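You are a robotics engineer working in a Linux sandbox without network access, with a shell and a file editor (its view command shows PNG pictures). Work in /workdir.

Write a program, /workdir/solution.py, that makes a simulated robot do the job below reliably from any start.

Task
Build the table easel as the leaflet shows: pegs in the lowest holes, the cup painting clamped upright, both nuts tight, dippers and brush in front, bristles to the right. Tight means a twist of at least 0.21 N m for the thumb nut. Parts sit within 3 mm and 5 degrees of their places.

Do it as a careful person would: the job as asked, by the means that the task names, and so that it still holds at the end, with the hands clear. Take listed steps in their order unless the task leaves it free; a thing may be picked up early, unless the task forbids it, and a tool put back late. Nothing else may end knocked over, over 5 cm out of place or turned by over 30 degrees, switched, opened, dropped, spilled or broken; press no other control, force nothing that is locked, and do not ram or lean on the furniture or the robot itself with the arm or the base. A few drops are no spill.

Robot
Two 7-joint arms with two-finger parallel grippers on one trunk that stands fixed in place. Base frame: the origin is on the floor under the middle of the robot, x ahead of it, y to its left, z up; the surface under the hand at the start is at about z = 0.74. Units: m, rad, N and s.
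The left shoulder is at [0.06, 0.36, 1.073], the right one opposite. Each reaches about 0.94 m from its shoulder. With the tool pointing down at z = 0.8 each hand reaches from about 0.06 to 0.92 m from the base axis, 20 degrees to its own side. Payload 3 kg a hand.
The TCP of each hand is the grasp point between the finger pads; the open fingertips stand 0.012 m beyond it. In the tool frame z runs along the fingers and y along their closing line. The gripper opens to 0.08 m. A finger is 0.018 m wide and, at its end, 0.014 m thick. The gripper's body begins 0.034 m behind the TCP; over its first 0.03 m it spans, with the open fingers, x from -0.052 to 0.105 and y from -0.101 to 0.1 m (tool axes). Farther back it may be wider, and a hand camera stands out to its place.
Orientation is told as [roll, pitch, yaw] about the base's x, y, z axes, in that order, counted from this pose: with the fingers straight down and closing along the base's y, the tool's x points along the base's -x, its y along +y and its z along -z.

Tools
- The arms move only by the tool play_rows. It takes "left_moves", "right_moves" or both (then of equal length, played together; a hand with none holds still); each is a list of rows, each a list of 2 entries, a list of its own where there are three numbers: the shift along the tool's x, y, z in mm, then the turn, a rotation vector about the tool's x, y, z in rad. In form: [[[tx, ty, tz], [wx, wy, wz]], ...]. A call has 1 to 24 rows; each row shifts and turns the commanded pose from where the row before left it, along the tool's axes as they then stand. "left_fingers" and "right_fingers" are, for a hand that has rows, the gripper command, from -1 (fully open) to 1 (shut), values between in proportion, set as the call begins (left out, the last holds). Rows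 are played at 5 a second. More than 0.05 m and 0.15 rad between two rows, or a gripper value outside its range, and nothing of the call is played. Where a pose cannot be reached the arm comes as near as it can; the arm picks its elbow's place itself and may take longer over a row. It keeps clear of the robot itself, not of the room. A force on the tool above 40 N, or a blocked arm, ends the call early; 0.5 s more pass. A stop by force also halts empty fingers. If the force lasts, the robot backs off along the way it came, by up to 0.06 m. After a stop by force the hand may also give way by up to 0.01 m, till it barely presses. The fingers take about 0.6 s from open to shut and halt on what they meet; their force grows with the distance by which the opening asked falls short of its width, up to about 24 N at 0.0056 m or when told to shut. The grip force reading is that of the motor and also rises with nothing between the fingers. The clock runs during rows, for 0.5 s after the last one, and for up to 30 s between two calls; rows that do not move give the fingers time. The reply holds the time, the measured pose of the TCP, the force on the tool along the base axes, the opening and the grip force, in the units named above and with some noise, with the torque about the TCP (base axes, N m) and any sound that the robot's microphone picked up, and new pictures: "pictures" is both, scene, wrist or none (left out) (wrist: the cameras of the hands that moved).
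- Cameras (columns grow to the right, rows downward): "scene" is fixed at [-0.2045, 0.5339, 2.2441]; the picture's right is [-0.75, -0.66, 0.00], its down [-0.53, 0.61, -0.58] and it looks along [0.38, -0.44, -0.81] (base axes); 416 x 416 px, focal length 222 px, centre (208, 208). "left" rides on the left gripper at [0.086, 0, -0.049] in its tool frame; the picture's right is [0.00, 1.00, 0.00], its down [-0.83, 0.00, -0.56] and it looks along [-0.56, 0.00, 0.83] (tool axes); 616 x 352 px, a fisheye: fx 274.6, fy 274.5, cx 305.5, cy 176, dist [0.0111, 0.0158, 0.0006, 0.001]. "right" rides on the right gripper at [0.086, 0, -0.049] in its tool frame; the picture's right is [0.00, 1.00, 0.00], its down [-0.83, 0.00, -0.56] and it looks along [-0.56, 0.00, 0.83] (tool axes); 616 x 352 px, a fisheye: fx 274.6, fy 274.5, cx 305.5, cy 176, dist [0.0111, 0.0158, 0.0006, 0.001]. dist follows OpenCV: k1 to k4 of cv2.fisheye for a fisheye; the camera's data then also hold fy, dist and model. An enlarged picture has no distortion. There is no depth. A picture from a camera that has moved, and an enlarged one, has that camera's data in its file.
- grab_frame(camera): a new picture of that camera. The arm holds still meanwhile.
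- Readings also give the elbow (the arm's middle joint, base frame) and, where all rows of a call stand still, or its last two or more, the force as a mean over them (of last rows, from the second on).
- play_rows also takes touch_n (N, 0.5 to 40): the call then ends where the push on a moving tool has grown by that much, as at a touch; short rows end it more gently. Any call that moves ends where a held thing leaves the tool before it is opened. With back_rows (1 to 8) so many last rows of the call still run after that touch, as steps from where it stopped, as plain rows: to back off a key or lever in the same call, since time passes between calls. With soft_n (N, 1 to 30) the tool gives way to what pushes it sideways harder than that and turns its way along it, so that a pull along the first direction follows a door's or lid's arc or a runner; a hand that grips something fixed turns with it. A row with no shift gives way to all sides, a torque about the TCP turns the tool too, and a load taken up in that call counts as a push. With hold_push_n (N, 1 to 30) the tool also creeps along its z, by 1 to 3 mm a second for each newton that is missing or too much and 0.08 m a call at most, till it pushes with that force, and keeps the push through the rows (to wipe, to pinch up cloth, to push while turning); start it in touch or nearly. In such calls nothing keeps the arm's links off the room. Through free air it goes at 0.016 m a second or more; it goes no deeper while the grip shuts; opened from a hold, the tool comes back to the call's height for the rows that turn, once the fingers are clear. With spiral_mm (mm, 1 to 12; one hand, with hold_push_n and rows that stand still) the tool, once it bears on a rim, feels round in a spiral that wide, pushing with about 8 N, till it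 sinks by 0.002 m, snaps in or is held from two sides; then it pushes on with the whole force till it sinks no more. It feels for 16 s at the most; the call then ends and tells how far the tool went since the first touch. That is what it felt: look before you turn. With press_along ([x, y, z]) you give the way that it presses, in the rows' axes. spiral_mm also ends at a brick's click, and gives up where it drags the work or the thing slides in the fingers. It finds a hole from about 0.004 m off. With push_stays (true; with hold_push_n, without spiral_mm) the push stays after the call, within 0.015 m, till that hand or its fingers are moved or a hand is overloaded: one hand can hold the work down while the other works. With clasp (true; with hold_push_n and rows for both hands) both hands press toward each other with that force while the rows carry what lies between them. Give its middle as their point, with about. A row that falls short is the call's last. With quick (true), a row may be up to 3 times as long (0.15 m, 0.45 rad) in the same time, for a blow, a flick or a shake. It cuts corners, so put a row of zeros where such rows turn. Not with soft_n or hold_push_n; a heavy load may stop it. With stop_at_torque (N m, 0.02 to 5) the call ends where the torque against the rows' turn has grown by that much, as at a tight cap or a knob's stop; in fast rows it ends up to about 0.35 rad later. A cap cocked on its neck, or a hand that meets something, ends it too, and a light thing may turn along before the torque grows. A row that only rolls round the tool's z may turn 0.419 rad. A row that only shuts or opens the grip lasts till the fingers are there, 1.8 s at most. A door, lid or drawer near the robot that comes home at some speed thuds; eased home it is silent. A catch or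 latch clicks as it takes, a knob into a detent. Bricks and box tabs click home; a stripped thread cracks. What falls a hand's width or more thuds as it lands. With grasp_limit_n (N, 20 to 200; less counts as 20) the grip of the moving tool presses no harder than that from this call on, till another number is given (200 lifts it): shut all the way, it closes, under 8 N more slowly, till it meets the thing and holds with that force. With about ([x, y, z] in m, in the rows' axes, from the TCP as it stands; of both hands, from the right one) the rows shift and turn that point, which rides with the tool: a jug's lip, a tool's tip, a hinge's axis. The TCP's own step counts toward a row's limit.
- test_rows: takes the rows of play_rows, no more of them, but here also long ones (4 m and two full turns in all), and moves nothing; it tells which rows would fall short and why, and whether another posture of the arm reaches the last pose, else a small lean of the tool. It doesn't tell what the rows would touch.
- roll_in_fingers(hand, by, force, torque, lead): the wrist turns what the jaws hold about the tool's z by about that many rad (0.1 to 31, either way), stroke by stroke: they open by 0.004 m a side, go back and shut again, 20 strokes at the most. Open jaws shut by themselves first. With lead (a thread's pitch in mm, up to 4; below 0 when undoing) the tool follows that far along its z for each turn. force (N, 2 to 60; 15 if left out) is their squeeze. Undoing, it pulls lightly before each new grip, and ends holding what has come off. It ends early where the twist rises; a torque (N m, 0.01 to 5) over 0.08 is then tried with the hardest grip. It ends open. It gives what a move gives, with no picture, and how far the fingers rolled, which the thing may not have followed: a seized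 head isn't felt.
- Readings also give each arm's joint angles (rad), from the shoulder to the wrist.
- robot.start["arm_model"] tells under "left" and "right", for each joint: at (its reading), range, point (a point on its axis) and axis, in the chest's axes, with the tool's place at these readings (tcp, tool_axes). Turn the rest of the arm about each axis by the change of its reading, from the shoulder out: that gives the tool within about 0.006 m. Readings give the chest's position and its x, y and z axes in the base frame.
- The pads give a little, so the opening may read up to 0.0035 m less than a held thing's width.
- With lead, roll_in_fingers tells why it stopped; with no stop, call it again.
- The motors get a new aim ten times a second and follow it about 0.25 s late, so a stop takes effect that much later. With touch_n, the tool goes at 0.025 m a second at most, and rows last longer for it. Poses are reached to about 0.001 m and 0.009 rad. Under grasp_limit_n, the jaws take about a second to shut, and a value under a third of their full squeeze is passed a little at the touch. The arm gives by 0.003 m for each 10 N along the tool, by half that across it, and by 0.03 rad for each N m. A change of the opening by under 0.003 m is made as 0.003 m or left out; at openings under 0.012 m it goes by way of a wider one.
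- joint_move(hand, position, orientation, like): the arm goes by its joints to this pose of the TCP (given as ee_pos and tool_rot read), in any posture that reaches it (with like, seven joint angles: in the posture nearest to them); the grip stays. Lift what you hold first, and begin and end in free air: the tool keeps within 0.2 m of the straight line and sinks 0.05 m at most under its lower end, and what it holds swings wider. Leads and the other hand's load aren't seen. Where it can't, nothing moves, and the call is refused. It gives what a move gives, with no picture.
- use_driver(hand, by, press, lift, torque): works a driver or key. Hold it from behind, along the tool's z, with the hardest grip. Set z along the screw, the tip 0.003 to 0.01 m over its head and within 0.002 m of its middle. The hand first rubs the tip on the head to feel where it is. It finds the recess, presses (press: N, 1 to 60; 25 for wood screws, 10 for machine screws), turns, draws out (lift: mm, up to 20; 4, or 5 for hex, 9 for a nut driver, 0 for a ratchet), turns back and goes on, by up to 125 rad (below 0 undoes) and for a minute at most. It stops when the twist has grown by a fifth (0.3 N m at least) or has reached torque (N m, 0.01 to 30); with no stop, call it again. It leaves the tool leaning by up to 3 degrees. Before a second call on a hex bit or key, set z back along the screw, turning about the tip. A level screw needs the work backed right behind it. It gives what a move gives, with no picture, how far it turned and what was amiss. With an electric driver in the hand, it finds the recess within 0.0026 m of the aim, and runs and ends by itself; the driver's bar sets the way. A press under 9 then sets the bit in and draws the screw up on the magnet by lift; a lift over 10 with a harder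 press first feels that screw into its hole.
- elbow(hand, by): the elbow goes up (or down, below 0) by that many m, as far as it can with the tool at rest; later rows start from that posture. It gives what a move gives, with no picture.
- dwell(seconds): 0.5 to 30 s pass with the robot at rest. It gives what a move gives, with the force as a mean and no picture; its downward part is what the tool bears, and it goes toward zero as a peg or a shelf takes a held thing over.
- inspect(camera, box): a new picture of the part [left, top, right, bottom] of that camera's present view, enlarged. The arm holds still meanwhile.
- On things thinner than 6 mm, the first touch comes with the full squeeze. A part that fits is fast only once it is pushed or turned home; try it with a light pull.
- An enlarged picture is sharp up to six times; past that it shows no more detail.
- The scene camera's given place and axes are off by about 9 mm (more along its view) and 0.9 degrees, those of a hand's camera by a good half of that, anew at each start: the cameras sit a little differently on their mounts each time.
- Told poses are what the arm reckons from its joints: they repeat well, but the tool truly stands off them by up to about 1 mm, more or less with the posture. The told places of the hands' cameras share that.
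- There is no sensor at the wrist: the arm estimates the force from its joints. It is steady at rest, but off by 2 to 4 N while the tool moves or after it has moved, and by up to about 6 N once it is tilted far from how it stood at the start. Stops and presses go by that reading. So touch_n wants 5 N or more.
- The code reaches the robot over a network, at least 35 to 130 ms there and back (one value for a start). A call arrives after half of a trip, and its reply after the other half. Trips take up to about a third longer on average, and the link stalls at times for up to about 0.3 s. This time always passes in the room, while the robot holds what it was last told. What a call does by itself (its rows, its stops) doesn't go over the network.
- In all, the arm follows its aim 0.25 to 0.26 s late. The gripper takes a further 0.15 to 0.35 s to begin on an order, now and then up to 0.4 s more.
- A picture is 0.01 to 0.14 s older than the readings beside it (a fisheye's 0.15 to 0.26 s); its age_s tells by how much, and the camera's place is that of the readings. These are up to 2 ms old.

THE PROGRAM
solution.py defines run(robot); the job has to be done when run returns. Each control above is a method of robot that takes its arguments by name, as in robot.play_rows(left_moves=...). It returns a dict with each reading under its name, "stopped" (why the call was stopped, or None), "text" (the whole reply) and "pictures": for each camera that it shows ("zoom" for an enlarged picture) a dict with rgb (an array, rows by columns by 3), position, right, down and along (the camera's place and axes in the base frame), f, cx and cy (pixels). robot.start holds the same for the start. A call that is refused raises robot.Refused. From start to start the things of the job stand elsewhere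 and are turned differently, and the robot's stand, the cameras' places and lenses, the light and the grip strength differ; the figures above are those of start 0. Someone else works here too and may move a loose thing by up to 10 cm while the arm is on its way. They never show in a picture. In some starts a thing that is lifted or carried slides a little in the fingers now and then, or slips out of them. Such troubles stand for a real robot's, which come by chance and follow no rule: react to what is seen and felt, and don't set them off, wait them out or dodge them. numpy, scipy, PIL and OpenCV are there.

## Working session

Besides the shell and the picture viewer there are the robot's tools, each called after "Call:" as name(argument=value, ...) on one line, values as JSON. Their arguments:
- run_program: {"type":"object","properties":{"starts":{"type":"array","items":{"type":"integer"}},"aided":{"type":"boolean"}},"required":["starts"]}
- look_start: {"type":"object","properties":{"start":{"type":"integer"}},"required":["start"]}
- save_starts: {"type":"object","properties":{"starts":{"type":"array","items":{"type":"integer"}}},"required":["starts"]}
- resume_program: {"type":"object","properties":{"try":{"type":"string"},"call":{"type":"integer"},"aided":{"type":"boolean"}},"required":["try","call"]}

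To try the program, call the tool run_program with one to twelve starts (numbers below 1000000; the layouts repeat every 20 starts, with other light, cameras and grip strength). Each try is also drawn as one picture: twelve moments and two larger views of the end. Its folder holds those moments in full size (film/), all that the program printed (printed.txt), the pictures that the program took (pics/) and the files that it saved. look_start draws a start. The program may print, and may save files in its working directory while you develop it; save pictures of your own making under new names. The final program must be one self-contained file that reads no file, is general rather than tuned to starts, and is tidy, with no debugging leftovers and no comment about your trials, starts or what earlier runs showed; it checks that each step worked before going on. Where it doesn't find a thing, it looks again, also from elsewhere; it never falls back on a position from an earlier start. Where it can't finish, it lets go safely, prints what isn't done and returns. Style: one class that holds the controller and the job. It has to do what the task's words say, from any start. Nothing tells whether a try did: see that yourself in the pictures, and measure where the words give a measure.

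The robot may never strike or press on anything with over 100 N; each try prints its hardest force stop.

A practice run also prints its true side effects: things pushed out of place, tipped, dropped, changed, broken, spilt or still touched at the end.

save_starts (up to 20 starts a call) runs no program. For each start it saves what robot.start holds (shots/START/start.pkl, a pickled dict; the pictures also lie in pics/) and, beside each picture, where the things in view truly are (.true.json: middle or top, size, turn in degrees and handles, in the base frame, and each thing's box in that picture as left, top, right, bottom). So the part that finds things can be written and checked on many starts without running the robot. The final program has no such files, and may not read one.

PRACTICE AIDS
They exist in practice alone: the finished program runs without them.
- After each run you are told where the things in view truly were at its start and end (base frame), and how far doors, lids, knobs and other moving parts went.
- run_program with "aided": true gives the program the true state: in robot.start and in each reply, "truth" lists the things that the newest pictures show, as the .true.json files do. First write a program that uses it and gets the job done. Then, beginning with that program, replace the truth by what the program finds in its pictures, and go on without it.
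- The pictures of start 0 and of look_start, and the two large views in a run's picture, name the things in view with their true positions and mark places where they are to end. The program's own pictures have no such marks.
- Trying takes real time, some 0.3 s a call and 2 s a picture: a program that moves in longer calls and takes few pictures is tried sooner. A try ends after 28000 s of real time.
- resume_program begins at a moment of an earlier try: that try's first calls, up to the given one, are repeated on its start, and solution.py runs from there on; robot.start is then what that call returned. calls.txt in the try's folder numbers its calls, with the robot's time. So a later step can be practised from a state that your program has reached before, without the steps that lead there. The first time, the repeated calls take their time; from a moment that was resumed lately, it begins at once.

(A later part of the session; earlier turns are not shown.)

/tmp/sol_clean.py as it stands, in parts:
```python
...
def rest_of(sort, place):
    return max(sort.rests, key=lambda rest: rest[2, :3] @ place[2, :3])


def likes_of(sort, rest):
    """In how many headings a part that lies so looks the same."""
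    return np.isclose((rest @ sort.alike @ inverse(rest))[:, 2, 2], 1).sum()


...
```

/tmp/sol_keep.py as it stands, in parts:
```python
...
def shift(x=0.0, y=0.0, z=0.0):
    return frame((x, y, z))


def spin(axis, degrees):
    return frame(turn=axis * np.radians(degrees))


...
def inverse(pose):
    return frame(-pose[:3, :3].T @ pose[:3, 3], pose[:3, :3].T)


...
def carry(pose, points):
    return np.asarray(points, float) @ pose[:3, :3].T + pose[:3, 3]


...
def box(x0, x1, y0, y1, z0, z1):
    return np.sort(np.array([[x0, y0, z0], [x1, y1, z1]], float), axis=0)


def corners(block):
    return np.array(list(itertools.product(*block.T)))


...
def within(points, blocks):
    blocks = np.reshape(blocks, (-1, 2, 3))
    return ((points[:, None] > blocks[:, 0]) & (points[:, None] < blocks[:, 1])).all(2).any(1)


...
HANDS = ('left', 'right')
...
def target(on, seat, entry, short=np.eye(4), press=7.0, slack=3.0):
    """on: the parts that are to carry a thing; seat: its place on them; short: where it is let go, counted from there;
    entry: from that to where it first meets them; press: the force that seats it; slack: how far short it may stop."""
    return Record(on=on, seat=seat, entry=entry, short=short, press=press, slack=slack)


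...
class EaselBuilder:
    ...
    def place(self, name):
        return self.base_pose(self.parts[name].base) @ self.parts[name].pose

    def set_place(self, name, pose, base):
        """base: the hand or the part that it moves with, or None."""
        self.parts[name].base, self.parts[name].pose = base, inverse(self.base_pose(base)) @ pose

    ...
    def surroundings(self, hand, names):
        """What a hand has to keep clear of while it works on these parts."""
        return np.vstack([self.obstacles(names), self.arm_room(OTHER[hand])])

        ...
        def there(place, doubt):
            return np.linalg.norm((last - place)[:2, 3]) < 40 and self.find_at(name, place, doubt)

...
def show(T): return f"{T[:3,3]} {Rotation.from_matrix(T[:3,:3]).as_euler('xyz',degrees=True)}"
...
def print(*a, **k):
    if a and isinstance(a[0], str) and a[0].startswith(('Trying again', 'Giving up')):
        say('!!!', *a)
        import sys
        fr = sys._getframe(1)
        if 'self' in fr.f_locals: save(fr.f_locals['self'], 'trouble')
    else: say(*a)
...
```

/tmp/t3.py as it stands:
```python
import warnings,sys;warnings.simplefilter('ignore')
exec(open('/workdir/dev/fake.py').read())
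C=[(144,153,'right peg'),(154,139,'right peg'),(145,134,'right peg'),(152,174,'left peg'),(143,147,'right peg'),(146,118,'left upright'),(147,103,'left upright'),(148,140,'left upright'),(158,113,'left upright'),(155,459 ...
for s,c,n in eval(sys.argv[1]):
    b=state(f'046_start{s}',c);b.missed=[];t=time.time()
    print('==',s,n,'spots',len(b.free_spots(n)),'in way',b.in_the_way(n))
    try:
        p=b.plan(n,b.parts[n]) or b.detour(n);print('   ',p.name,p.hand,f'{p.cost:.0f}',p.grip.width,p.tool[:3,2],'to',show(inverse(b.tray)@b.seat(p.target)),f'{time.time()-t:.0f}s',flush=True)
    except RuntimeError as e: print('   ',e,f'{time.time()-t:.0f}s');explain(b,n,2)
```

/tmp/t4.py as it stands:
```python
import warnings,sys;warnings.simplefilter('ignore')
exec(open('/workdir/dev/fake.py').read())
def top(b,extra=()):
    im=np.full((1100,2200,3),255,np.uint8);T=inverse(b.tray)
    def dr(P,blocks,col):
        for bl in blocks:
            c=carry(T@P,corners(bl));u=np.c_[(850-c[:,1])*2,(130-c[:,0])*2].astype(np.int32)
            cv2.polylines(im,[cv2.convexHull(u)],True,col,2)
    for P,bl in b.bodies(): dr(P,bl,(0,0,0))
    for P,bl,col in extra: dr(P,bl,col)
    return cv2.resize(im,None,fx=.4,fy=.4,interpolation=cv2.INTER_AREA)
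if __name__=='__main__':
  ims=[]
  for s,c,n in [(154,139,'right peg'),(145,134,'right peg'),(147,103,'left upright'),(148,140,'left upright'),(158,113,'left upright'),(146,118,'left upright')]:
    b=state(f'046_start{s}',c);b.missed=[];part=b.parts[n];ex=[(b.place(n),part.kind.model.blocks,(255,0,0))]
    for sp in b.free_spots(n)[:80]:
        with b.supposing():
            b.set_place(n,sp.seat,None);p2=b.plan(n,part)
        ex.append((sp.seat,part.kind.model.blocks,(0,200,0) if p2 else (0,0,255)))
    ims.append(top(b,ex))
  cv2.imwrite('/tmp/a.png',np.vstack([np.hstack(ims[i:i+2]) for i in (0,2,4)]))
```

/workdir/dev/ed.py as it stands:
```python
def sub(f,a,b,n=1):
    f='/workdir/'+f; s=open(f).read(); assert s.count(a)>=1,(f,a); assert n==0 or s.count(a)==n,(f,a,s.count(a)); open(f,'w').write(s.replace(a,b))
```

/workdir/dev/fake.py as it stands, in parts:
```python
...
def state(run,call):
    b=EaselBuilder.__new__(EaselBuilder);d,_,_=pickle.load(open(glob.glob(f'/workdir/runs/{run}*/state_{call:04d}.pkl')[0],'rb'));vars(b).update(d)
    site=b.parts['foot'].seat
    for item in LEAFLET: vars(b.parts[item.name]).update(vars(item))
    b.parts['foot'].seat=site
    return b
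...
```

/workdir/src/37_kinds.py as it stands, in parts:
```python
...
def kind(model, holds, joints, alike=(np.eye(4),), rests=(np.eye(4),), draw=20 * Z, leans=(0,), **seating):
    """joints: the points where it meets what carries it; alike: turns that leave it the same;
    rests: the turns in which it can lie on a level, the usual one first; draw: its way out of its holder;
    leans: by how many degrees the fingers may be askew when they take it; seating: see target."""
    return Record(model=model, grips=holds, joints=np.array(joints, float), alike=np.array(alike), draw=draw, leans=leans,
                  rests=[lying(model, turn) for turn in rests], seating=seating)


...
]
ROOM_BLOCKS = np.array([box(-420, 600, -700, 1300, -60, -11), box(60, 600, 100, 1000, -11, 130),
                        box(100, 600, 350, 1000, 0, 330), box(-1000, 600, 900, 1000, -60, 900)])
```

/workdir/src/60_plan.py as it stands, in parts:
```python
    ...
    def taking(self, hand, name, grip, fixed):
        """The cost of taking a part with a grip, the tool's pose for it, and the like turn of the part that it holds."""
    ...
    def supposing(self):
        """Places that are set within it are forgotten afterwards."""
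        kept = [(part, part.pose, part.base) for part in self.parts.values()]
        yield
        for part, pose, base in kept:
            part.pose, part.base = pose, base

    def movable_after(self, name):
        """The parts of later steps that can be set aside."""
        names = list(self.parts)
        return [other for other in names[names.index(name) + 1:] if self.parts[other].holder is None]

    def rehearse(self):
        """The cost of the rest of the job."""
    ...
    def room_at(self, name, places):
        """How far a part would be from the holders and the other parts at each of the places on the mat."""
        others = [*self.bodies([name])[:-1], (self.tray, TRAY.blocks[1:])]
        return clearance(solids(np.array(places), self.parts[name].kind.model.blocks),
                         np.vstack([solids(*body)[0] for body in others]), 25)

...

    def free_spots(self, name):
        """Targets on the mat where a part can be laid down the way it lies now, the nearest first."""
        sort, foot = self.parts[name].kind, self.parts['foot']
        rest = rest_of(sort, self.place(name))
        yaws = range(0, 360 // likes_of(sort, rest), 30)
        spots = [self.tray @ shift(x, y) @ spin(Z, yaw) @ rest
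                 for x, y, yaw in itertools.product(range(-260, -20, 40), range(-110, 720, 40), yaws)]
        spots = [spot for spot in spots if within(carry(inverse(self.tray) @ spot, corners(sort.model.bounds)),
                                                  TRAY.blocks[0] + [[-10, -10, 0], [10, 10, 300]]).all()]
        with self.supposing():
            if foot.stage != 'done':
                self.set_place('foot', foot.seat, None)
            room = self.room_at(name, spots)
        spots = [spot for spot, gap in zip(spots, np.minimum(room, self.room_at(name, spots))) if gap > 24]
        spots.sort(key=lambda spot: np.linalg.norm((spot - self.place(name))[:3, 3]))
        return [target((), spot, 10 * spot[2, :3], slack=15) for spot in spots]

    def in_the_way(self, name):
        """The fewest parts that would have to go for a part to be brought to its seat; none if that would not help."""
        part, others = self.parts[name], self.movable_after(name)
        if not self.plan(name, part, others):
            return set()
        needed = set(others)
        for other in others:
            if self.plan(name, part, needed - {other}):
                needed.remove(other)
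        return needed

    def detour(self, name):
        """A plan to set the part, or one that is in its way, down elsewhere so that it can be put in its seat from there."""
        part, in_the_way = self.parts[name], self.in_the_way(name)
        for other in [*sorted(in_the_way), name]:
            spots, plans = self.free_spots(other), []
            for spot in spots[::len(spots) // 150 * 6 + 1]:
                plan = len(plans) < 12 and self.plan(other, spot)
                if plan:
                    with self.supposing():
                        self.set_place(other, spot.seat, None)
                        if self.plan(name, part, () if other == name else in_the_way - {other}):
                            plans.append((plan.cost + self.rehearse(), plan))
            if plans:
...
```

```bash
cd /workdir; ls runs | sed 's/_start.*//' | sort | uniq -c | tail -22; for f in $(grep -l "slipped out" runs/*/log.txt); do echo "== $f"; grep -n -B4 "slipped out" $f | grep -v "^--" | cut -c1-220 | (grep -v DROP || true) | tail -6 | head -0; python3 - $f <<'P'
import sys
L=open(sys.argv[1]).read().split('\n')
for i,l in enumerate(L):
    if 'slipped out' in l and not any('DROP' in x for x in L[max(0,i-8):i]):
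        print('\n'.join(x[:230] for x in L[max(0,i-5):i+1]))
        print('   ...',[x[:150] for x in L[i:] if 'sought' in x][:1])
P
done
```

```text
      1 025
      1 026
      1 027
      1 028
      1 029
      1 030
      1 031
      1 032
      1 033
      1 034
      1 035
      1 036
      2 037
      1 038
      6 039
     12 040
     10 041
     12 042
      1 043
      1 044
      1 045
     12 046
== runs/042_start119/log.txt
[246]    play left {} to [762.35 318.27 796.5 ] err [-0.25  0.73  0.2 ] [-0.49 -0.24 -1.78] F [-0.4  0.5  0.2] w 48.5
[246] PUT clamp
[247]    >> play_rows head pan, tilt: [0.003, 0.679]
[247]    >> play_rows stopped in row 5 (left hand): the held thing left the tool; the commanded pose is now the measured one
[247]    STOP stopped in row 5 (left hand): the held thing left the tool; the commanded pose is now the measured one
[247] !!! Trying again: the clamp slipped out of the fingers.
   ... ['[250]    sought clamp loose [763.54 296.03 752.  ] [0.   0.   6.45]']
== runs/042_start125/log.txt
[282]    fingers left 0 23.099999999999998 34.3 F [ 1.1 -1.3 -1.2]
[283]    play left {} to [789.53 513.21 796.38] err [-0.33 -0.81  1.02] [-1.79 -0.9  -2.27] F [ 0.2 -1.9 -1.4] w 23.1
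[283] PUT rail
[284]    >> joint_move stopped (left hand): the held thing left the tool; the commanded pose is now the measured one
[284]    STOP stopped (left hand): the held thing left the tool; the commanded pose is now the measured one
[284] !!! Trying again: the rail slipped out of the fingers.
   ... ['[287]    sought rail loose [782.23 410.52 752.  ] [ 0.    0.   11.47]']
== runs/042_start129/log.txt
[347] PUT right washer
[348]    went [(653, 203, 1130), (410, 403, 1123)] left tcp [ 410.  404. 1123.] tw 38 lean 0.00 elbow [ -65.  344. 1374.] side -1 q [-0.13 -0.65  0.    2.55  0.    1.24 -0.12] t 637.6 dq 0.0
[350]    >> joint_move heard: thud
[350]    >> joint_move stopped (right hand): the held thing left the tool; the commanded pose is now the measured one
[350]    STOP stopped (right hand): the held thing left the tool; the commanded pose is now the measured one
[350] !!! Trying again: the right washer slipped out of the fingers.
   ... ['[353]    sought right washer loose [739.87 -58.44 752.  ] [0. 0. 0.]']
== runs/042_start133/log.txt
[186]    STOP stopped in row 9 (left hand): the held thing left the tool; the commanded pose is now the measured one
[186]    play left {} to [721.34 359.53 806.96] err [-0.64  0.47  0.04] [ 0.41 -1.86 -5.29] F [ 0.5  0.1 -1.5] w 38.2
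[186] !!! Trying again: the left hand did not get there (stopped in row 9 (left hand): the held thing left the tool; the commanded pose is now the measured one).
[186] === STATE trouble robot time 363.3 real 611
[186] PUT clamp
[187] !!! Trying again: the clamp slipped out of the fingers.
   ... ['[190]    sought clamp loose [722.19 347.08 752.  ] [  0.     0.   176.67]']
== runs/046_start141/log.txt
== runs/046_start143/log.txt
== runs/046_start144/log.txt
== runs/046_start145/log.txt
== runs/046_start146/log.txt
== runs/046_start147/log.txt
== runs/046_start148/log.txt
[43]    play left {} to [683.91  52.26 803.22] err [-0.41 -0.06 -5.92] [-0.74 -2.86  0.95] F [-1.4  0.  -2.1] w 34.2
[43] !!! Trying again: the left hand did not get there (stopped in row 7 (left hand): the held thing left the tool; the commanded pose is now the measured one).
[43] === STATE trouble robot time 92.4 real 197
[43] PUT foot
[44]    >> play_rows head pan, tilt: [0.059, 0.789]
[44] !!! Trying again: the foot slipped out of the fingers.
   ... ['[56]    sought foot loose [661.3  33.  752. ] [   0.      0.   -139.11]']
== runs/046_start152/log.txt
== runs/046_start154/log.txt
== runs/046_start155/log.txt
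== runs/046_start157/log.txt
== runs/046_start158/log.txt
```

```bash
cd /workdir; python3 - <<'P'
exec(open('/workdir/dev/ed.py').read())
s=open('src/60_plan.py').read()
i=s.index('    def free_spots(self, name):')
new='''    def free_spots(self, name):
        """Targets on the mat or beside it where a part can be laid down the way it lies now, the nearest first."""
        sort, foot = self.parts[name].kind, self.parts['foot']
        rest = rest_of(sort, self.place(name))
        places = itertools.product(GROUNDS, range(-280, -20, 30), range(-230, 850, 30), range(0, 360 // likes_of(sort, rest), 30))
        spots = [self.tray @ spot for ground, x, y, yaw in places if within(np.array([[x, y, 1]]), ground)[0]
                 for spot in [shift(x, y, ground[0, 2] + 1) @ spin(Z, yaw) @ rest]
                 if within(carry(spot, corners(sort.model.bounds)), ground).all()]
        with self.supposing():
            if foot.stage != 'done':
                self.set_place('foot', foot.seat, None)
            room = self.room_at(name, spots)
        spots = [spot for spot, gap in zip(spots, np.minimum(room, self.room_at(name, spots))) if gap > 20]
        spots.sort(key=lambda spot: np.linalg.norm((spot - self.place(name))[:3, 3]))
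        return [target((), spot, 10 * spot[2, :3], slack=15) for spot in spots[::len(spots) // 150 + 1]]

    def in_the_way(self, name, target):
        """The fewest parts that would have to go for a part to be brought to a target; None if that would not help."""
        needed = set(self.movable_after(name))
        if not self.plan(name, target, needed):
            return None
        for other in sorted(needed):
            if self.plan(name, target, needed - {other}):
                needed.remove(other)
        return needed

    def set_aside(self, name, helps):
        """The best plan to lay a part down on a free spot such that helps() is true once it lies there, or None."""
        plans = []
        for spot in self.free_spots(name):
            with self.supposing():
                self.set_place(name, spot.seat, None)
                useful = len(plans) < 8 and helps()
            plan = useful and self.plan(name, spot)
            if plan:
                with self.supposing():
                    self.set_place(name, spot.seat, None)
                    plans.append((plan.cost + self.rehearse(), plan))
        return min(plans, key=lambda item: item[0])[1] if plans else None

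    def stops(self, name):
        """The seat of a part, then the free spots from which it could be brought there."""
        part = self.parts[name]
        yield part
        for spot in self.free_spots(name):
            with self.supposing():
                self.set_place(name, spot.seat, None)
                onward = self.plan(name, part)
            if onward:
                yield spot

    def detour(self, name):
        """A plan to set the part, or one that is in its way, down elsewhere so that it can be put in its seat afterwards."""
        pass
'''
open('/tmp/new_tail.py','w').write(new)
P
sed -n 1,134p src/30_vision.py; cat src/31_search.py
```

```text
# ---------------------------------------------------------------- pictures

def project(view, points):
    """Pixels of points given in the camera's axes."""
    if view.dist is None:
        flat = points[..., :2] / np.maximum(points[..., 2:], 1e-3)
    else:
        radius = np.linalg.norm(points[..., :2], axis=-1, keepdims=True) + 1e-9
        off_axis = np.arctan2(radius, points[..., 2:])
        flat = points[..., :2] / radius * off_axis * np.polyval([*view.dist[::-1], 1], off_axis ** 2)
    return flat * view.f + view.centre


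def in_picture(view, pixels, border=3):
    return ((pixels > border) & (pixels < np.array(view.image.shape[1::-1]) - 1 - border)).all(-1)


def coarser(view, point, most=2.5):
    """The view with no more than so many pixels to a millimetre at the point: knurls and threads then blur into lines."""
    scale = most * np.linalg.norm(point - view.camera[:3, 3]) / view.f
    if scale < 1:
        view.image = cv2.resize(view.image, None, fx=scale, fy=scale, interpolation=cv2.INTER_AREA)
        view.f, view.centre = view.f * scale, (view.centre + 0.5) * scale - 0.5
    return view


def sample(image, pixels):
    pixels = pixels.astype(np.float32)
    return cv2.remap(image, pixels[..., 0], pixels[..., 1], cv2.INTER_LINEAR, borderMode=cv2.BORDER_REPLICATE)


def outline(model, pose, view, cover):
    """The model's edges in a view: pixels, normals, how far a change of pose moves each, and their points.
    cover: (pose, blocks) of what may stand in front."""
    eye = view.camera[:3, 3]
    points, tangents = seen_edges(model, carry(inverse(pose), eye))
    to_camera = inverse(view.camera) @ pose
    free = in_picture(view, project(view, carry(to_camera, points))) & (carry(to_camera, points)[:, 2] > 10)
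    for place, blocks in [view.hand, *cover]:
        free &= ~hidden(carry(inverse(place) @ pose, points), carry(inverse(place), eye), blocks)
    points, tangents = points[free], tangents[free]
    pixels = project(view, carry(to_camera, points))

    def flow(motion):
        return (project(view, carry(to_camera, points + 1e-3 * motion)) - pixels) / 1e-3

    normals = unit(flow(tangents))[:, ::-1] * (1, -1)
    motions = [X, Y, Z] + [np.cross(axis, points) for axis in (X, Y, Z)]
    return pixels, normals, np.stack([(flow(motion) * normals).sum(1) for motion in motions], 1), points


def edge_profile(view, pixels, normals, reach):
    """Edge strength (0 to 1) at the crests along each normal, in half pixels from -reach to reach,
    and the exact offset of each crest."""
    steps = np.arange(-2 * reach - 2, 2 * reach + 3) / 2
    across = pixels[:, None] + normals[:, None] * steps[:, None]
    colour = np.mean([sample(view.image, across + k * (normals[:, None, ::-1] * (1, -1))) for k in (-2, -1, 0, 1, 2)], 0)
    slope = np.linalg.norm(colour[:, 2:] - colour[:, :-2], axis=2)
    before, here, after = slope[:, :-2], slope[:, 1:-1], slope[:, 2:]
    crest = (here >= before) & (here > after) & (here > 0.45 * maximum_filter1d(here, 11, axis=1))
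    offset = steps[2:-2] + 0.25 * (before - after) / np.minimum(before - 2 * here + after, -1e-6)
    return np.where(crest, here ** 2 / (here ** 2 + view.grain ** 2), 0), offset


def widened(strength, offset, width):
    """For each place along the normals: the support of the best crest nearby, and where that lies."""
    count = strength.shape[1]
    support, target = np.zeros_like(strength), np.zeros_like(strength)
    for k in range(-min(int(5 * width), count - 1), min(int(5 * width), count - 1) + 1):
        to, source = slice(max(0, -k), count - max(0, k)), slice(max(0, k), count - max(0, -k))
        value = strength[:, source] * np.exp(-0.5 * (k / 2 / width) ** 2)
        better = value > support[:, to]
        support[:, to][better], target[:, to][better] = value[better], offset[:, source][better]
    return support, target


def fit(model, guess, views, doubt, cover=(), search=True):
    """Lay the model on the edges in the views. guess and doubt (see spread) are the prior.
    Gives the pose, the share of its edges that were found, a score that asks for edges in every direction,
    their points, and what they tell about the change from the guess (as information and evidence)."""
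    rng = np.random.default_rng(0)
    state, prior, root = np.zeros(6), np.linalg.inv(doubt), np.linalg.cholesky(doubt)
    for stage in range(0 if search else 2, 5):
        pose = guess @ nudge(state)
        screens = [(pose @ inverse(guess) @ place, blocks) for place, blocks in cover]
        parts = [(view, *outline(model, pose, view, screens)) for view in views]
        parts = [part for part in parts if len(part[1])]
        if sum(len(part[1]) for part in parts) < 12:
            return Record(pose=guess, share=0.0, score=0.0, points=[])
        if stage < 2:
            thin = max(1, sum(len(part[1]) for part in parts) // 300)
            parts = [(view, *(column[::thin] for column in rest)) for view, *rest in parts]
        gain = np.vstack([part[3] for part in parts])
        scatter = np.percentile(np.linalg.norm(gain @ root, axis=1), 80)
        reach = int(np.clip((2.5, 0.8, 0, 0, 0)[stage] * scatter, 5, 90))
        strength, offset = map(np.vstack, zip(*(edge_profile(*part[:3], reach) for part in parts)))
        rows = np.arange(len(gain))

        def look_up(tables, changes):
            place = np.rint(2 * (changes @ gain.T + reach)).astype(int)
            inside = (place >= 0) & (place <= 4 * reach)
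            return [table[rows, np.clip(place, 0, 4 * reach)] * inside for table in tables]

        def merit(support, changes):
            return look_up([support], changes)[0].mean(1) - 0.004 * ((state + changes) @ prior * (state + changes)).sum(1)

        changes, widths = np.zeros((1, 6)), [1.5, 1.0] if stage == 2 else [0.8]
        if stage < 2:
            widths = np.geomspace(max(1.5, reach / 10), 1.0, 4)
            changes = np.vstack([changes, rng.normal(size=(4000, 6)) @ root.T * (1.1, 0.35)[stage]])
        for width, keep in zip(widths, (150, 60, 20, 8)):
            support, target = widened(strength, offset, width)
            changes = changes[np.argsort(-merit(support, changes))[:keep]]
            for _ in range(3):
                weight, aim = look_up([support, target], changes)
                weight = weight / width ** 2
                information = np.einsum('hn,ni,nj->hij', weight, gain, gain, optimize=True) + prior
                changes = np.linalg.solve(information, ((weight * aim) @ gain - prior @ state)[..., None])[..., 0]
        best = np.argmax(merit(support, changes))
        state = state + changes[best]
    found = look_up([support], changes)[0][best]
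    normals = np.vstack([part[2] for part in parts])
    least = eigh((normals.T * found) @ normals + np.eye(2), normals.T @ normals + 2 * np.eye(2), eigvals_only=True)[0]
    return Record(pose=guess @ nudge(state), share=found.mean(), score=(found.mean() + least) / 2,
                  points=np.vstack([part[4] for part in parts]),
                  information=information[best] - prior, evidence=information[best] @ state)


def left_after(doubt, eyes, point):
    """What is left of the doubt (3 x 3) about a point once it has been seen from one of the eyes."""
    rays = (point - eyes)[..., None]
    square = (rays ** 2).sum(-2, keepdims=True)
    across = np.eye(3) - rays * rays.swapaxes(-1, -2) / square
    return np.linalg.inv(np.linalg.inv(doubt) + (1000 ** 2 * across + 70 ** 2 * np.eye(3)) / square)


def edge_maps(view, low, size, cell, height, slack):
    """Seen from above on a level at that height: where edges of each of 8 directions run."""
    grid = np.stack(np.broadcast_arrays(*np.meshgrid(*(low[i] + cell * np.arange(size[i]) for i in (0, 1)),
                                                     indexing='ij'), height), -1)
    pixels = project(view, carry(inverse(view.camera), grid))
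    plan = cv2.GaussianBlur(sample(view.image, pixels), (0, 0), 0.7)
    dx, dy = np.gradient(plan, axis=(0, 1))
    cosine, sine = (dx * dx - dy * dy).sum(2), 2 * (dx * dy).sum(2)
    power = np.hypot(cosine, sine) + (0.6 * view.grain) ** 2
    seen, maps = in_picture(view, pixels), []
    for twice in np.arange(8) * np.pi / 4:
        match = np.clip(-(cosine * np.cos(twice) + sine * np.sin(twice)) / power, 0, 1) ** 3
        match = cv2.dilate(match.astype(np.float32), np.ones((slack, slack)))
        maps.append(np.where(seen, match - 0.5 * cv2.blur(match, (15, 15)), 0.15).astype(np.float32))
    return maps


def search(model, rest, yaws, view, centre, reach, count=6):
    """Likely poses of a model that lies as `rest`, turned by one of the yaws, within reach (x, y) of centre."""
    radius = np.linalg.norm(carry(rest, corners(model.bounds))[:, :2], axis=1).max()
    cell = 2.0 if radius > 60 else 0.8
    rim, span = int(radius / cell) + 2, (np.broadcast_to(reach, 2) / cell).astype(int) * 2
    low, maps = centre[:2] - (span / 2 + rim) * cell, {}
    best, best_yaw = np.zeros(span // 2, np.float32), np.zeros(span // 2)
    for yaw in yaws:
        pose = spin(Z, yaw) @ rest
        points, tangents = seen_edges(model, carry(inverse(moved(pose, centre * (1, 1, 0))), view.camera[:3, 3]))
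        points, tangents = carry(pose, points), tangents @ pose[:3, :3].T
        level = np.flatnonzero(np.abs(tangents[:, 2]) < 0.5)
        along = np.abs(tangents[level] @ pose[:3, 1]) > 0.7
        level = np.hstack([group[::len(group) // 80 + 1] for group in (level[along], level[~along])])
        total = np.zeros_like(best)
        for (x, y, z), tangent in zip(points[level], tangents[level]):
            layer = round(z / (2 * cell)) * 2 * cell
            if layer not in maps:
                maps[layer] = edge_maps(view, low, span + 2 * rim, cell, layer, 3)
            i, j = rim + round(x / cell), rim + round(y / cell)
            direction = round(np.arctan2(tangent[1], tangent[0]) * 8 / np.pi) % 8
            total += maps[layer][direction][i:i + span[0]:2, j:j + span[1]:2]
        total /= max(len(level), 1)
        best_yaw[total > best] = yaw
        best = np.maximum(best, total)
    peaks = np.argwhere(best == cv2.dilate(best, np.ones((5, 5))))
    peaks = peaks[np.argsort(-best[tuple(peaks.T)])[:count]]
    return [shift(*(low + (rim + 2 * peak) * cell)) @ spin(Z, best_yaw[tuple(peak)]) @ rest for peak in peaks]
```

```bash
cd /workdir; python3 - <<'P'
exec(open('/workdir/dev/ed.py').read())
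s=open('src/60_plan.py').read()
i=s.index('    def free_spots(self, name):')
new='''    def free_spots(self, name):
        """Targets on the mat or beside it where a part can be laid down the way it lies now, the nearest first."""
        sort, foot, spots = self.parts[name].kind, self.parts['foot'], []
        rest = rest_of(sort, self.place(name))
        for ground, yaw in itertools.product(GROUNDS, range(0, 360 // likes_of(sort, rest), 30)):
            points = carry(spin(Z, yaw) @ rest, corners(sort.model.bounds))
            low, high = ground[0] - points.min(0), ground[1] - points.max(0)
            spots += [self.tray @ shift(x, y, ground[0, 2]) @ spin(Z, yaw) @ rest
                      for x in np.arange(low[0], high[0], 30) for y in np.arange(low[1], high[1], 30)]
        with self.supposing():
            if foot.stage != 'done':
                self.set_place('foot', foot.seat, None)
            room = self.room_at(name, spots)
        spots = [spot for spot, gap in zip(spots, np.minimum(room, self.room_at(name, spots))) if gap > 20]
        spots.sort(key=lambda spot: np.linalg.norm((spot - self.place(name))[:3, 3]))
        return [target((), spot, 10 * spot[2, :3], slack=15) for spot in spots[::len(spots) // 200 + 1]]

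    def in_the_way(self, name, possible):
        """The fewest parts of later steps without which something is possible; none if that would not help."""
        needed = set(self.movable_after(name))
        if not possible(needed):
            return set()
        for other in sorted(needed):
            if possible(needed - {other}):
                needed.remove(other)
        return needed

    def set_aside(self, name, possible, without):
        """The best plan to lay a part on a free spot so that something becomes possible, or None."""
        plans = []
        for spot in self.free_spots(name):
            with self.supposing():
                self.set_place(name, spot.seat, None)
                helps = len(plans) < 8 and possible(without)
            plan = helps and self.plan(name, spot)
            if plan:
                with self.supposing():
                    self.set_place(name, spot.seat, None)
                    plans.append((plan.cost + self.rehearse(), plan))
        return min(plans, key=lambda item: item[0])[1] if plans else None

    def detour(self, name):
        """A plan to lay the part, or one that is in its way, elsewhere so that it can be put in its seat afterwards."""
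        part = self.parts[name]

        def brought(without):
            return self.plan(name, part, without)

        def taken(without):
            fixed = {hand: self.surroundings(hand, [name, *without]) for hand in HANDS}
            return any(self.taking(hand, name, grip, fixed[hand])[0] < np.inf for hand in HANDS for grip in part.kind.grips)

        for possible in (brought, taken):
            in_the_way = self.in_the_way(name, possible)
            for other in sorted(in_the_way):
                plan = self.set_aside(other, possible, in_the_way - {other})
                if plan:
                    return plan
        plan = taken(()) and self.set_aside(name, brought, ())
        if not plan:
            part.lost = True
            raise RuntimeError(f'no hand can bring the {name} to its seat')
        return plan
'''
open('src/60_plan.py','w').write(s[:i]+new)
sub('src/37_kinds.py','ROOM_BLOCKS = ','GROUNDS = [box(-290, 0, -135, 735, 0, 0), box(-305, 0, -255, -140, -12, -12), box(-305, 0, 740, 855, -12, -12)]\nROOM_BLOCKS = ')
P
sed -i "s/,'in way',b.in_the_way(n))/)/" /tmp/t3.py
python3 /tmp/t3.py 'C[:0]'; (python3 /tmp/t3.py 'C[::2]' > /tmp/o1.txt 2>&1 &) ; sleep 3; timeout 560 python3 /tmp/t3.py 'C[1::2]' > /tmp/o2.txt 2>&1; cut -c1-250 /tmp/o1.txt /tmp/o2.txt
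```

```text
== 144 right peg spots 173
    right peg right 48 14 [ 0.34  0.06 -0.94] to [-140.96  217.99   49.44] [-0.35 -0.16 31.08] 1s
== 145 right peg spots 180
    right peg right 41 38 [ 0.  0. -1.] to [-283. -117.    7.] [ 0.  0. 90.] 71s
== 143 right peg spots 197
    no hand can bring the right peg to its seat 2s
right peg [723.97 -68.88 773.48] [-0.24 -1.54 30.4 ] x [0.86 0.51 0.03] z [-0.03 -0.01  1.  ] tray [-169.87  220.09   21.48]
  left w14 o26 d9.3 dir [ 0.03  0.01 -1.  ] take inf give inf strain 0.84 [(-10.4, 'wrist1', 'right upright'), (-7.9, 'fing', 'foot'), (-6.7, 'blackbox', 'right upright'), (-6.4, 'fing', 'foot')]
  left w14 o26 d9.3 dir [ 0.03  0.01 -1.  ] take inf give inf strain 0.84 [(-17.7, 'stalk', 'right upright'), (-10.4, 'wrist1', 'right upright'), (-7.9, 'fing', 'foot'), (-6.4, 'fing', 'foot')]
  right w14 o26 d9.3 dir [ 0.03  0.01 -1.  ] take inf give inf strain 0.00 [(-7.9, 'fing', 'foot'), (-6.7, 'blackbox', 'right upright'), (-6.4, 'fing', 'foot'), (-1.5, 'wrist1', 'right upright')]
  right w14 o26 d9.3 dir [ 0.03  0.01 -1.  ] take inf give inf strain 0.56 [(-17.7, 'stalk', 'right upright'), (-7.9, 'fing', 'foot'), (-6.4, 'fing', 'foot'), (-1.5, 'wrist1', 'right upright')]
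== 147 left upright spots 51
    no hand can bring the left upright to its seat 9s
left upright [763.95 161.1  760.  ] [176.74 -90.     0.  ] x [-0.  0.  1.] z [ 1.   -0.06  0.  ] tray [-130.81  450.5     8.  ]
  left w24 o38 d7.5 dir [ 0.34 -0.02 -0.94] take 13 give inf strain 0.81 [(0.7, 'fing', 'tray'), (0.7, 'fing', 'tray')]
  left w24 o30 d7.5 dir [ 0.34 -0.02 -0.94] take 13 give inf strain 0.81 [(0.7, 'fing', 'tray'), (0.7, 'fing', 'tray')]
  right w24 o38 d7.5 dir [ 0.34 -0.02 -0.94] take inf give inf strain 2.21 [(0.7, 'fing', 'tray'), (0.7, 'fing', 'tray'), (5.4, 'camera', 'foot')]
  right w24 o30 d7.5 dir [ 0.34 -0.02 -0.94] take inf give inf strain 2.21 [(0.7, 'fing', 'tray'), (0.7, 'fing', 'tray'), (5.4, 'camera', 'foot')]
== 158 left upright spots 47
    no hand can bring the left upright to its seat 1s
left upright [828.2  426.38 760.  ] [ 88.31 -90.     0.  ] x [0. 0. 1.] z [-0.03 -1.    0.  ] tray [-50.84 687.77   8.  ]
  left w24 o38 d7.5 dir [-0. -0. -1.] take inf give inf strain 0.59 [(-8.5, 'fing', 'rail'), (-7.4, 'fing', 'tray'), (-4.5, 'fing', 'tray'), (5.5, 'body2', 'room')]
  left w24 o30 d7.5 dir [-0. -0. -1.] take inf give inf strain 0.59 [(-8.5, 'fing', 'rail'), (-7.3, 'fing', 'tray'), (-4.5, 'fing', 'tray'), (5.5, 'body2', 'room')]
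  right w24 o38 d11 dir [ 0.01  0.5  -0.87] take inf give inf strain 3.66 [(-9.4, 'fing', 'rail'), (2.6, 'fing', 'tray'), (2.6, 'fing', 'tray'), (4.1, 'body2', 'room')]
  right w24 o30 d11 dir [ 0.01  0.5  -0.87] take inf give inf strain 3.66 [(-9.4, 'fing', 'rail'), (2.6, 'fing', 'tray'), (2.6, 'fing', 'tray'), (4.1, 'body2', 'room')]
== 155 left dipper spots 197
    left dipper right 31 36 [ 0. -0. -1.] to [-139.41 -126.     18.  ] [  90.    0. -150.] 6s
== 154 right peg spots 175
    right peg right 31 38 [-0.03  0.08 -1.  ] to [-283.  153.    7.] [ 0.  0. 90.] 64s
== 152 left peg spots 172
    no hand can bring the left peg to its seat 2s
left peg [678.43  34.85 770.04] [ -4.8  -16.67  15.41] x [0.92 0.25 0.29] z [-0.3   0.    0.95] tray [-211.76  237.32   18.04]
  left w14 o20 d9.3 dir [-0.06 -0.01 -1.  ] take inf give inf strain 0.00 [(-5.6, 'fing', 'foot'), (-5.5, 'fing', 'foot'), (2.2, 'fing', 'foot')]
  left w14 o20 d9.3 dir [-0.06 -0.01 -1.  ] take inf give inf strain 0.00 [(-5.6, 'fing', 'foot'), (-5.5, 'fing', 'foot'), (2.2, 'fing', 'foot')]
  right w14 o20 d9.3 dir [-0.06 -0.01 -1.  ] take inf give inf strain 0.00 [(-5.6, 'fing', 'foot'), (-5.5, 'fing', 'foot'), (-3.2, 'wrist1', 'right upright'), (2.2, 'fing', 'foot')]
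  right w14 o20 d9.3 dir [-0.06 -0.01 -1.  ] take inf give inf strain 0.00 [(-5.6, 'fing', 'foot'), (-5.5, 'fing', 'foot'), (-3.2, 'wrist1', 'right upright'), (2.2, 'fing', 'foot')]
== 146 left upright spots 50
    left upright left 37 24 [-0. -0. -1.] to [ -2. 782.  -4.] [ -0. -90.   0.] 11s
== 148 left upright spots 73
    ledge left 1 54 [-0. -0. -1.] to [-263.  587.    0.] [0. 0. 0.] 16s
== 155 left nut spots 192
    no hand can bring the left nut to its seat 1s
left nut [ 633.98 -172.34  757.66] [45.    0.   77.81] x [0.21 0.98 0.  ] z [ 0.69 -0.15  0.71] tray [-240.15   75.16    5.66]
  left w28 o40 d7 dir [ 0. -0. -1.] take inf give 1 strain 0.99 [(-3.0, 'fing', 'tray'), (-2.3, 'fing', 'brush')]
  left w28 o34 d7 dir [ 0. -0. -1.] take inf give 1 strain 0.99 [(-3.0, 'fing', 'tray'), (-1.8, 'fing', 'brush')]
  right w28 o40 d7 dir [ 0. -0. -1.] take inf give 0 strain 0.00 [(-3.0, 'fing', 'tray'), (-2.3, 'fing', 'brush')]
  right w28 o34 d7 dir [ 0. -0. -1.] take inf give 0 strain 0.00 [(-3.0, 'fing', 'tray'), (-1.8, 'fing', 'brush')]
```

```bash
cd /workdir; python3 - <<'P'
exec(open('/workdir/dev/ed.py').read())
sub('src/37_kinds.py','box(-290, 0, -135, 735, 0, 0)','box(-278, 0, -123, 723, 0, 0)')
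P
cat > /tmp/t5.py <<'P'
__name__='x'
exec(open('/tmp/t4.py').read())
ims=[]
for s,c,n in [(147,103,'left upright'),(148,140,'left upright'),(158,113,'left upright'),(146,118,'left upright')]:
    b=state(f'046_start{s}',c);b.missed=[];part=b.parts[n];ex=[(b.place(n),part.kind.model.blocks,(255,0,0))]
    for sp in b.free_spots(n):
        with b.supposing():
            b.set_place(n,sp.seat,None);p2=b.plan(n,part)
        ex.append((sp.seat,part.kind.model.blocks,(0,200,0) if p2 else (0,0,255)))
        if p2: print(s,show(inverse(b.tray)@sp.seat),(inverse(b.tray)@sp.seat)[:3,2],p2.hand,p2.cost,bool(b.plan(n,sp)))
    ex.sort(key=lambda e:e[2][1])
    ims.append(top(b,ex))
cv2.imwrite('/tmp/a.png',np.vstack([np.hstack(ims[i:i+2]) for i in (0,2)]))
P
sed -i 's/(850-c\[:,1\])\*2/(880-c[:,1])*1.9/; s/(130-c\[:,0\])\*2/(130-c[:,0])*1.9/' /tmp/t4.py; python3 /tmp/t5.py
```

```text
147 [-86. 387.   8.] [-90. -90.   0.] [0. 1. 0.] left 35.13948613336549 True
147 [-86. 357.   8.] [-90. -90.   0.] [0. 1. 0.] left 37.42878993784145 False
147 [-86. 327.   8.] [-90. -90.   0.] [0. 1. 0.] left 40.016433937721175 False
147 [-86. 267.   8.] [-90. -90.   0.] [0. 1. 0.] left 33.58088016527739 False
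147 [  -2. -213.   -4.] [ -0. -90.   0.] [-1.  0.  0.] right 32.55670484679963 False
147 [  -2. -243.   -4.] [ -0. -90.   0.] [-1.  0.  0.] right 31.992812109346183 False
146 [ -2. 782.  -4.] [ -0. -90.   0.] [-1.  0.  0.] left 34.30161810534533 True
```

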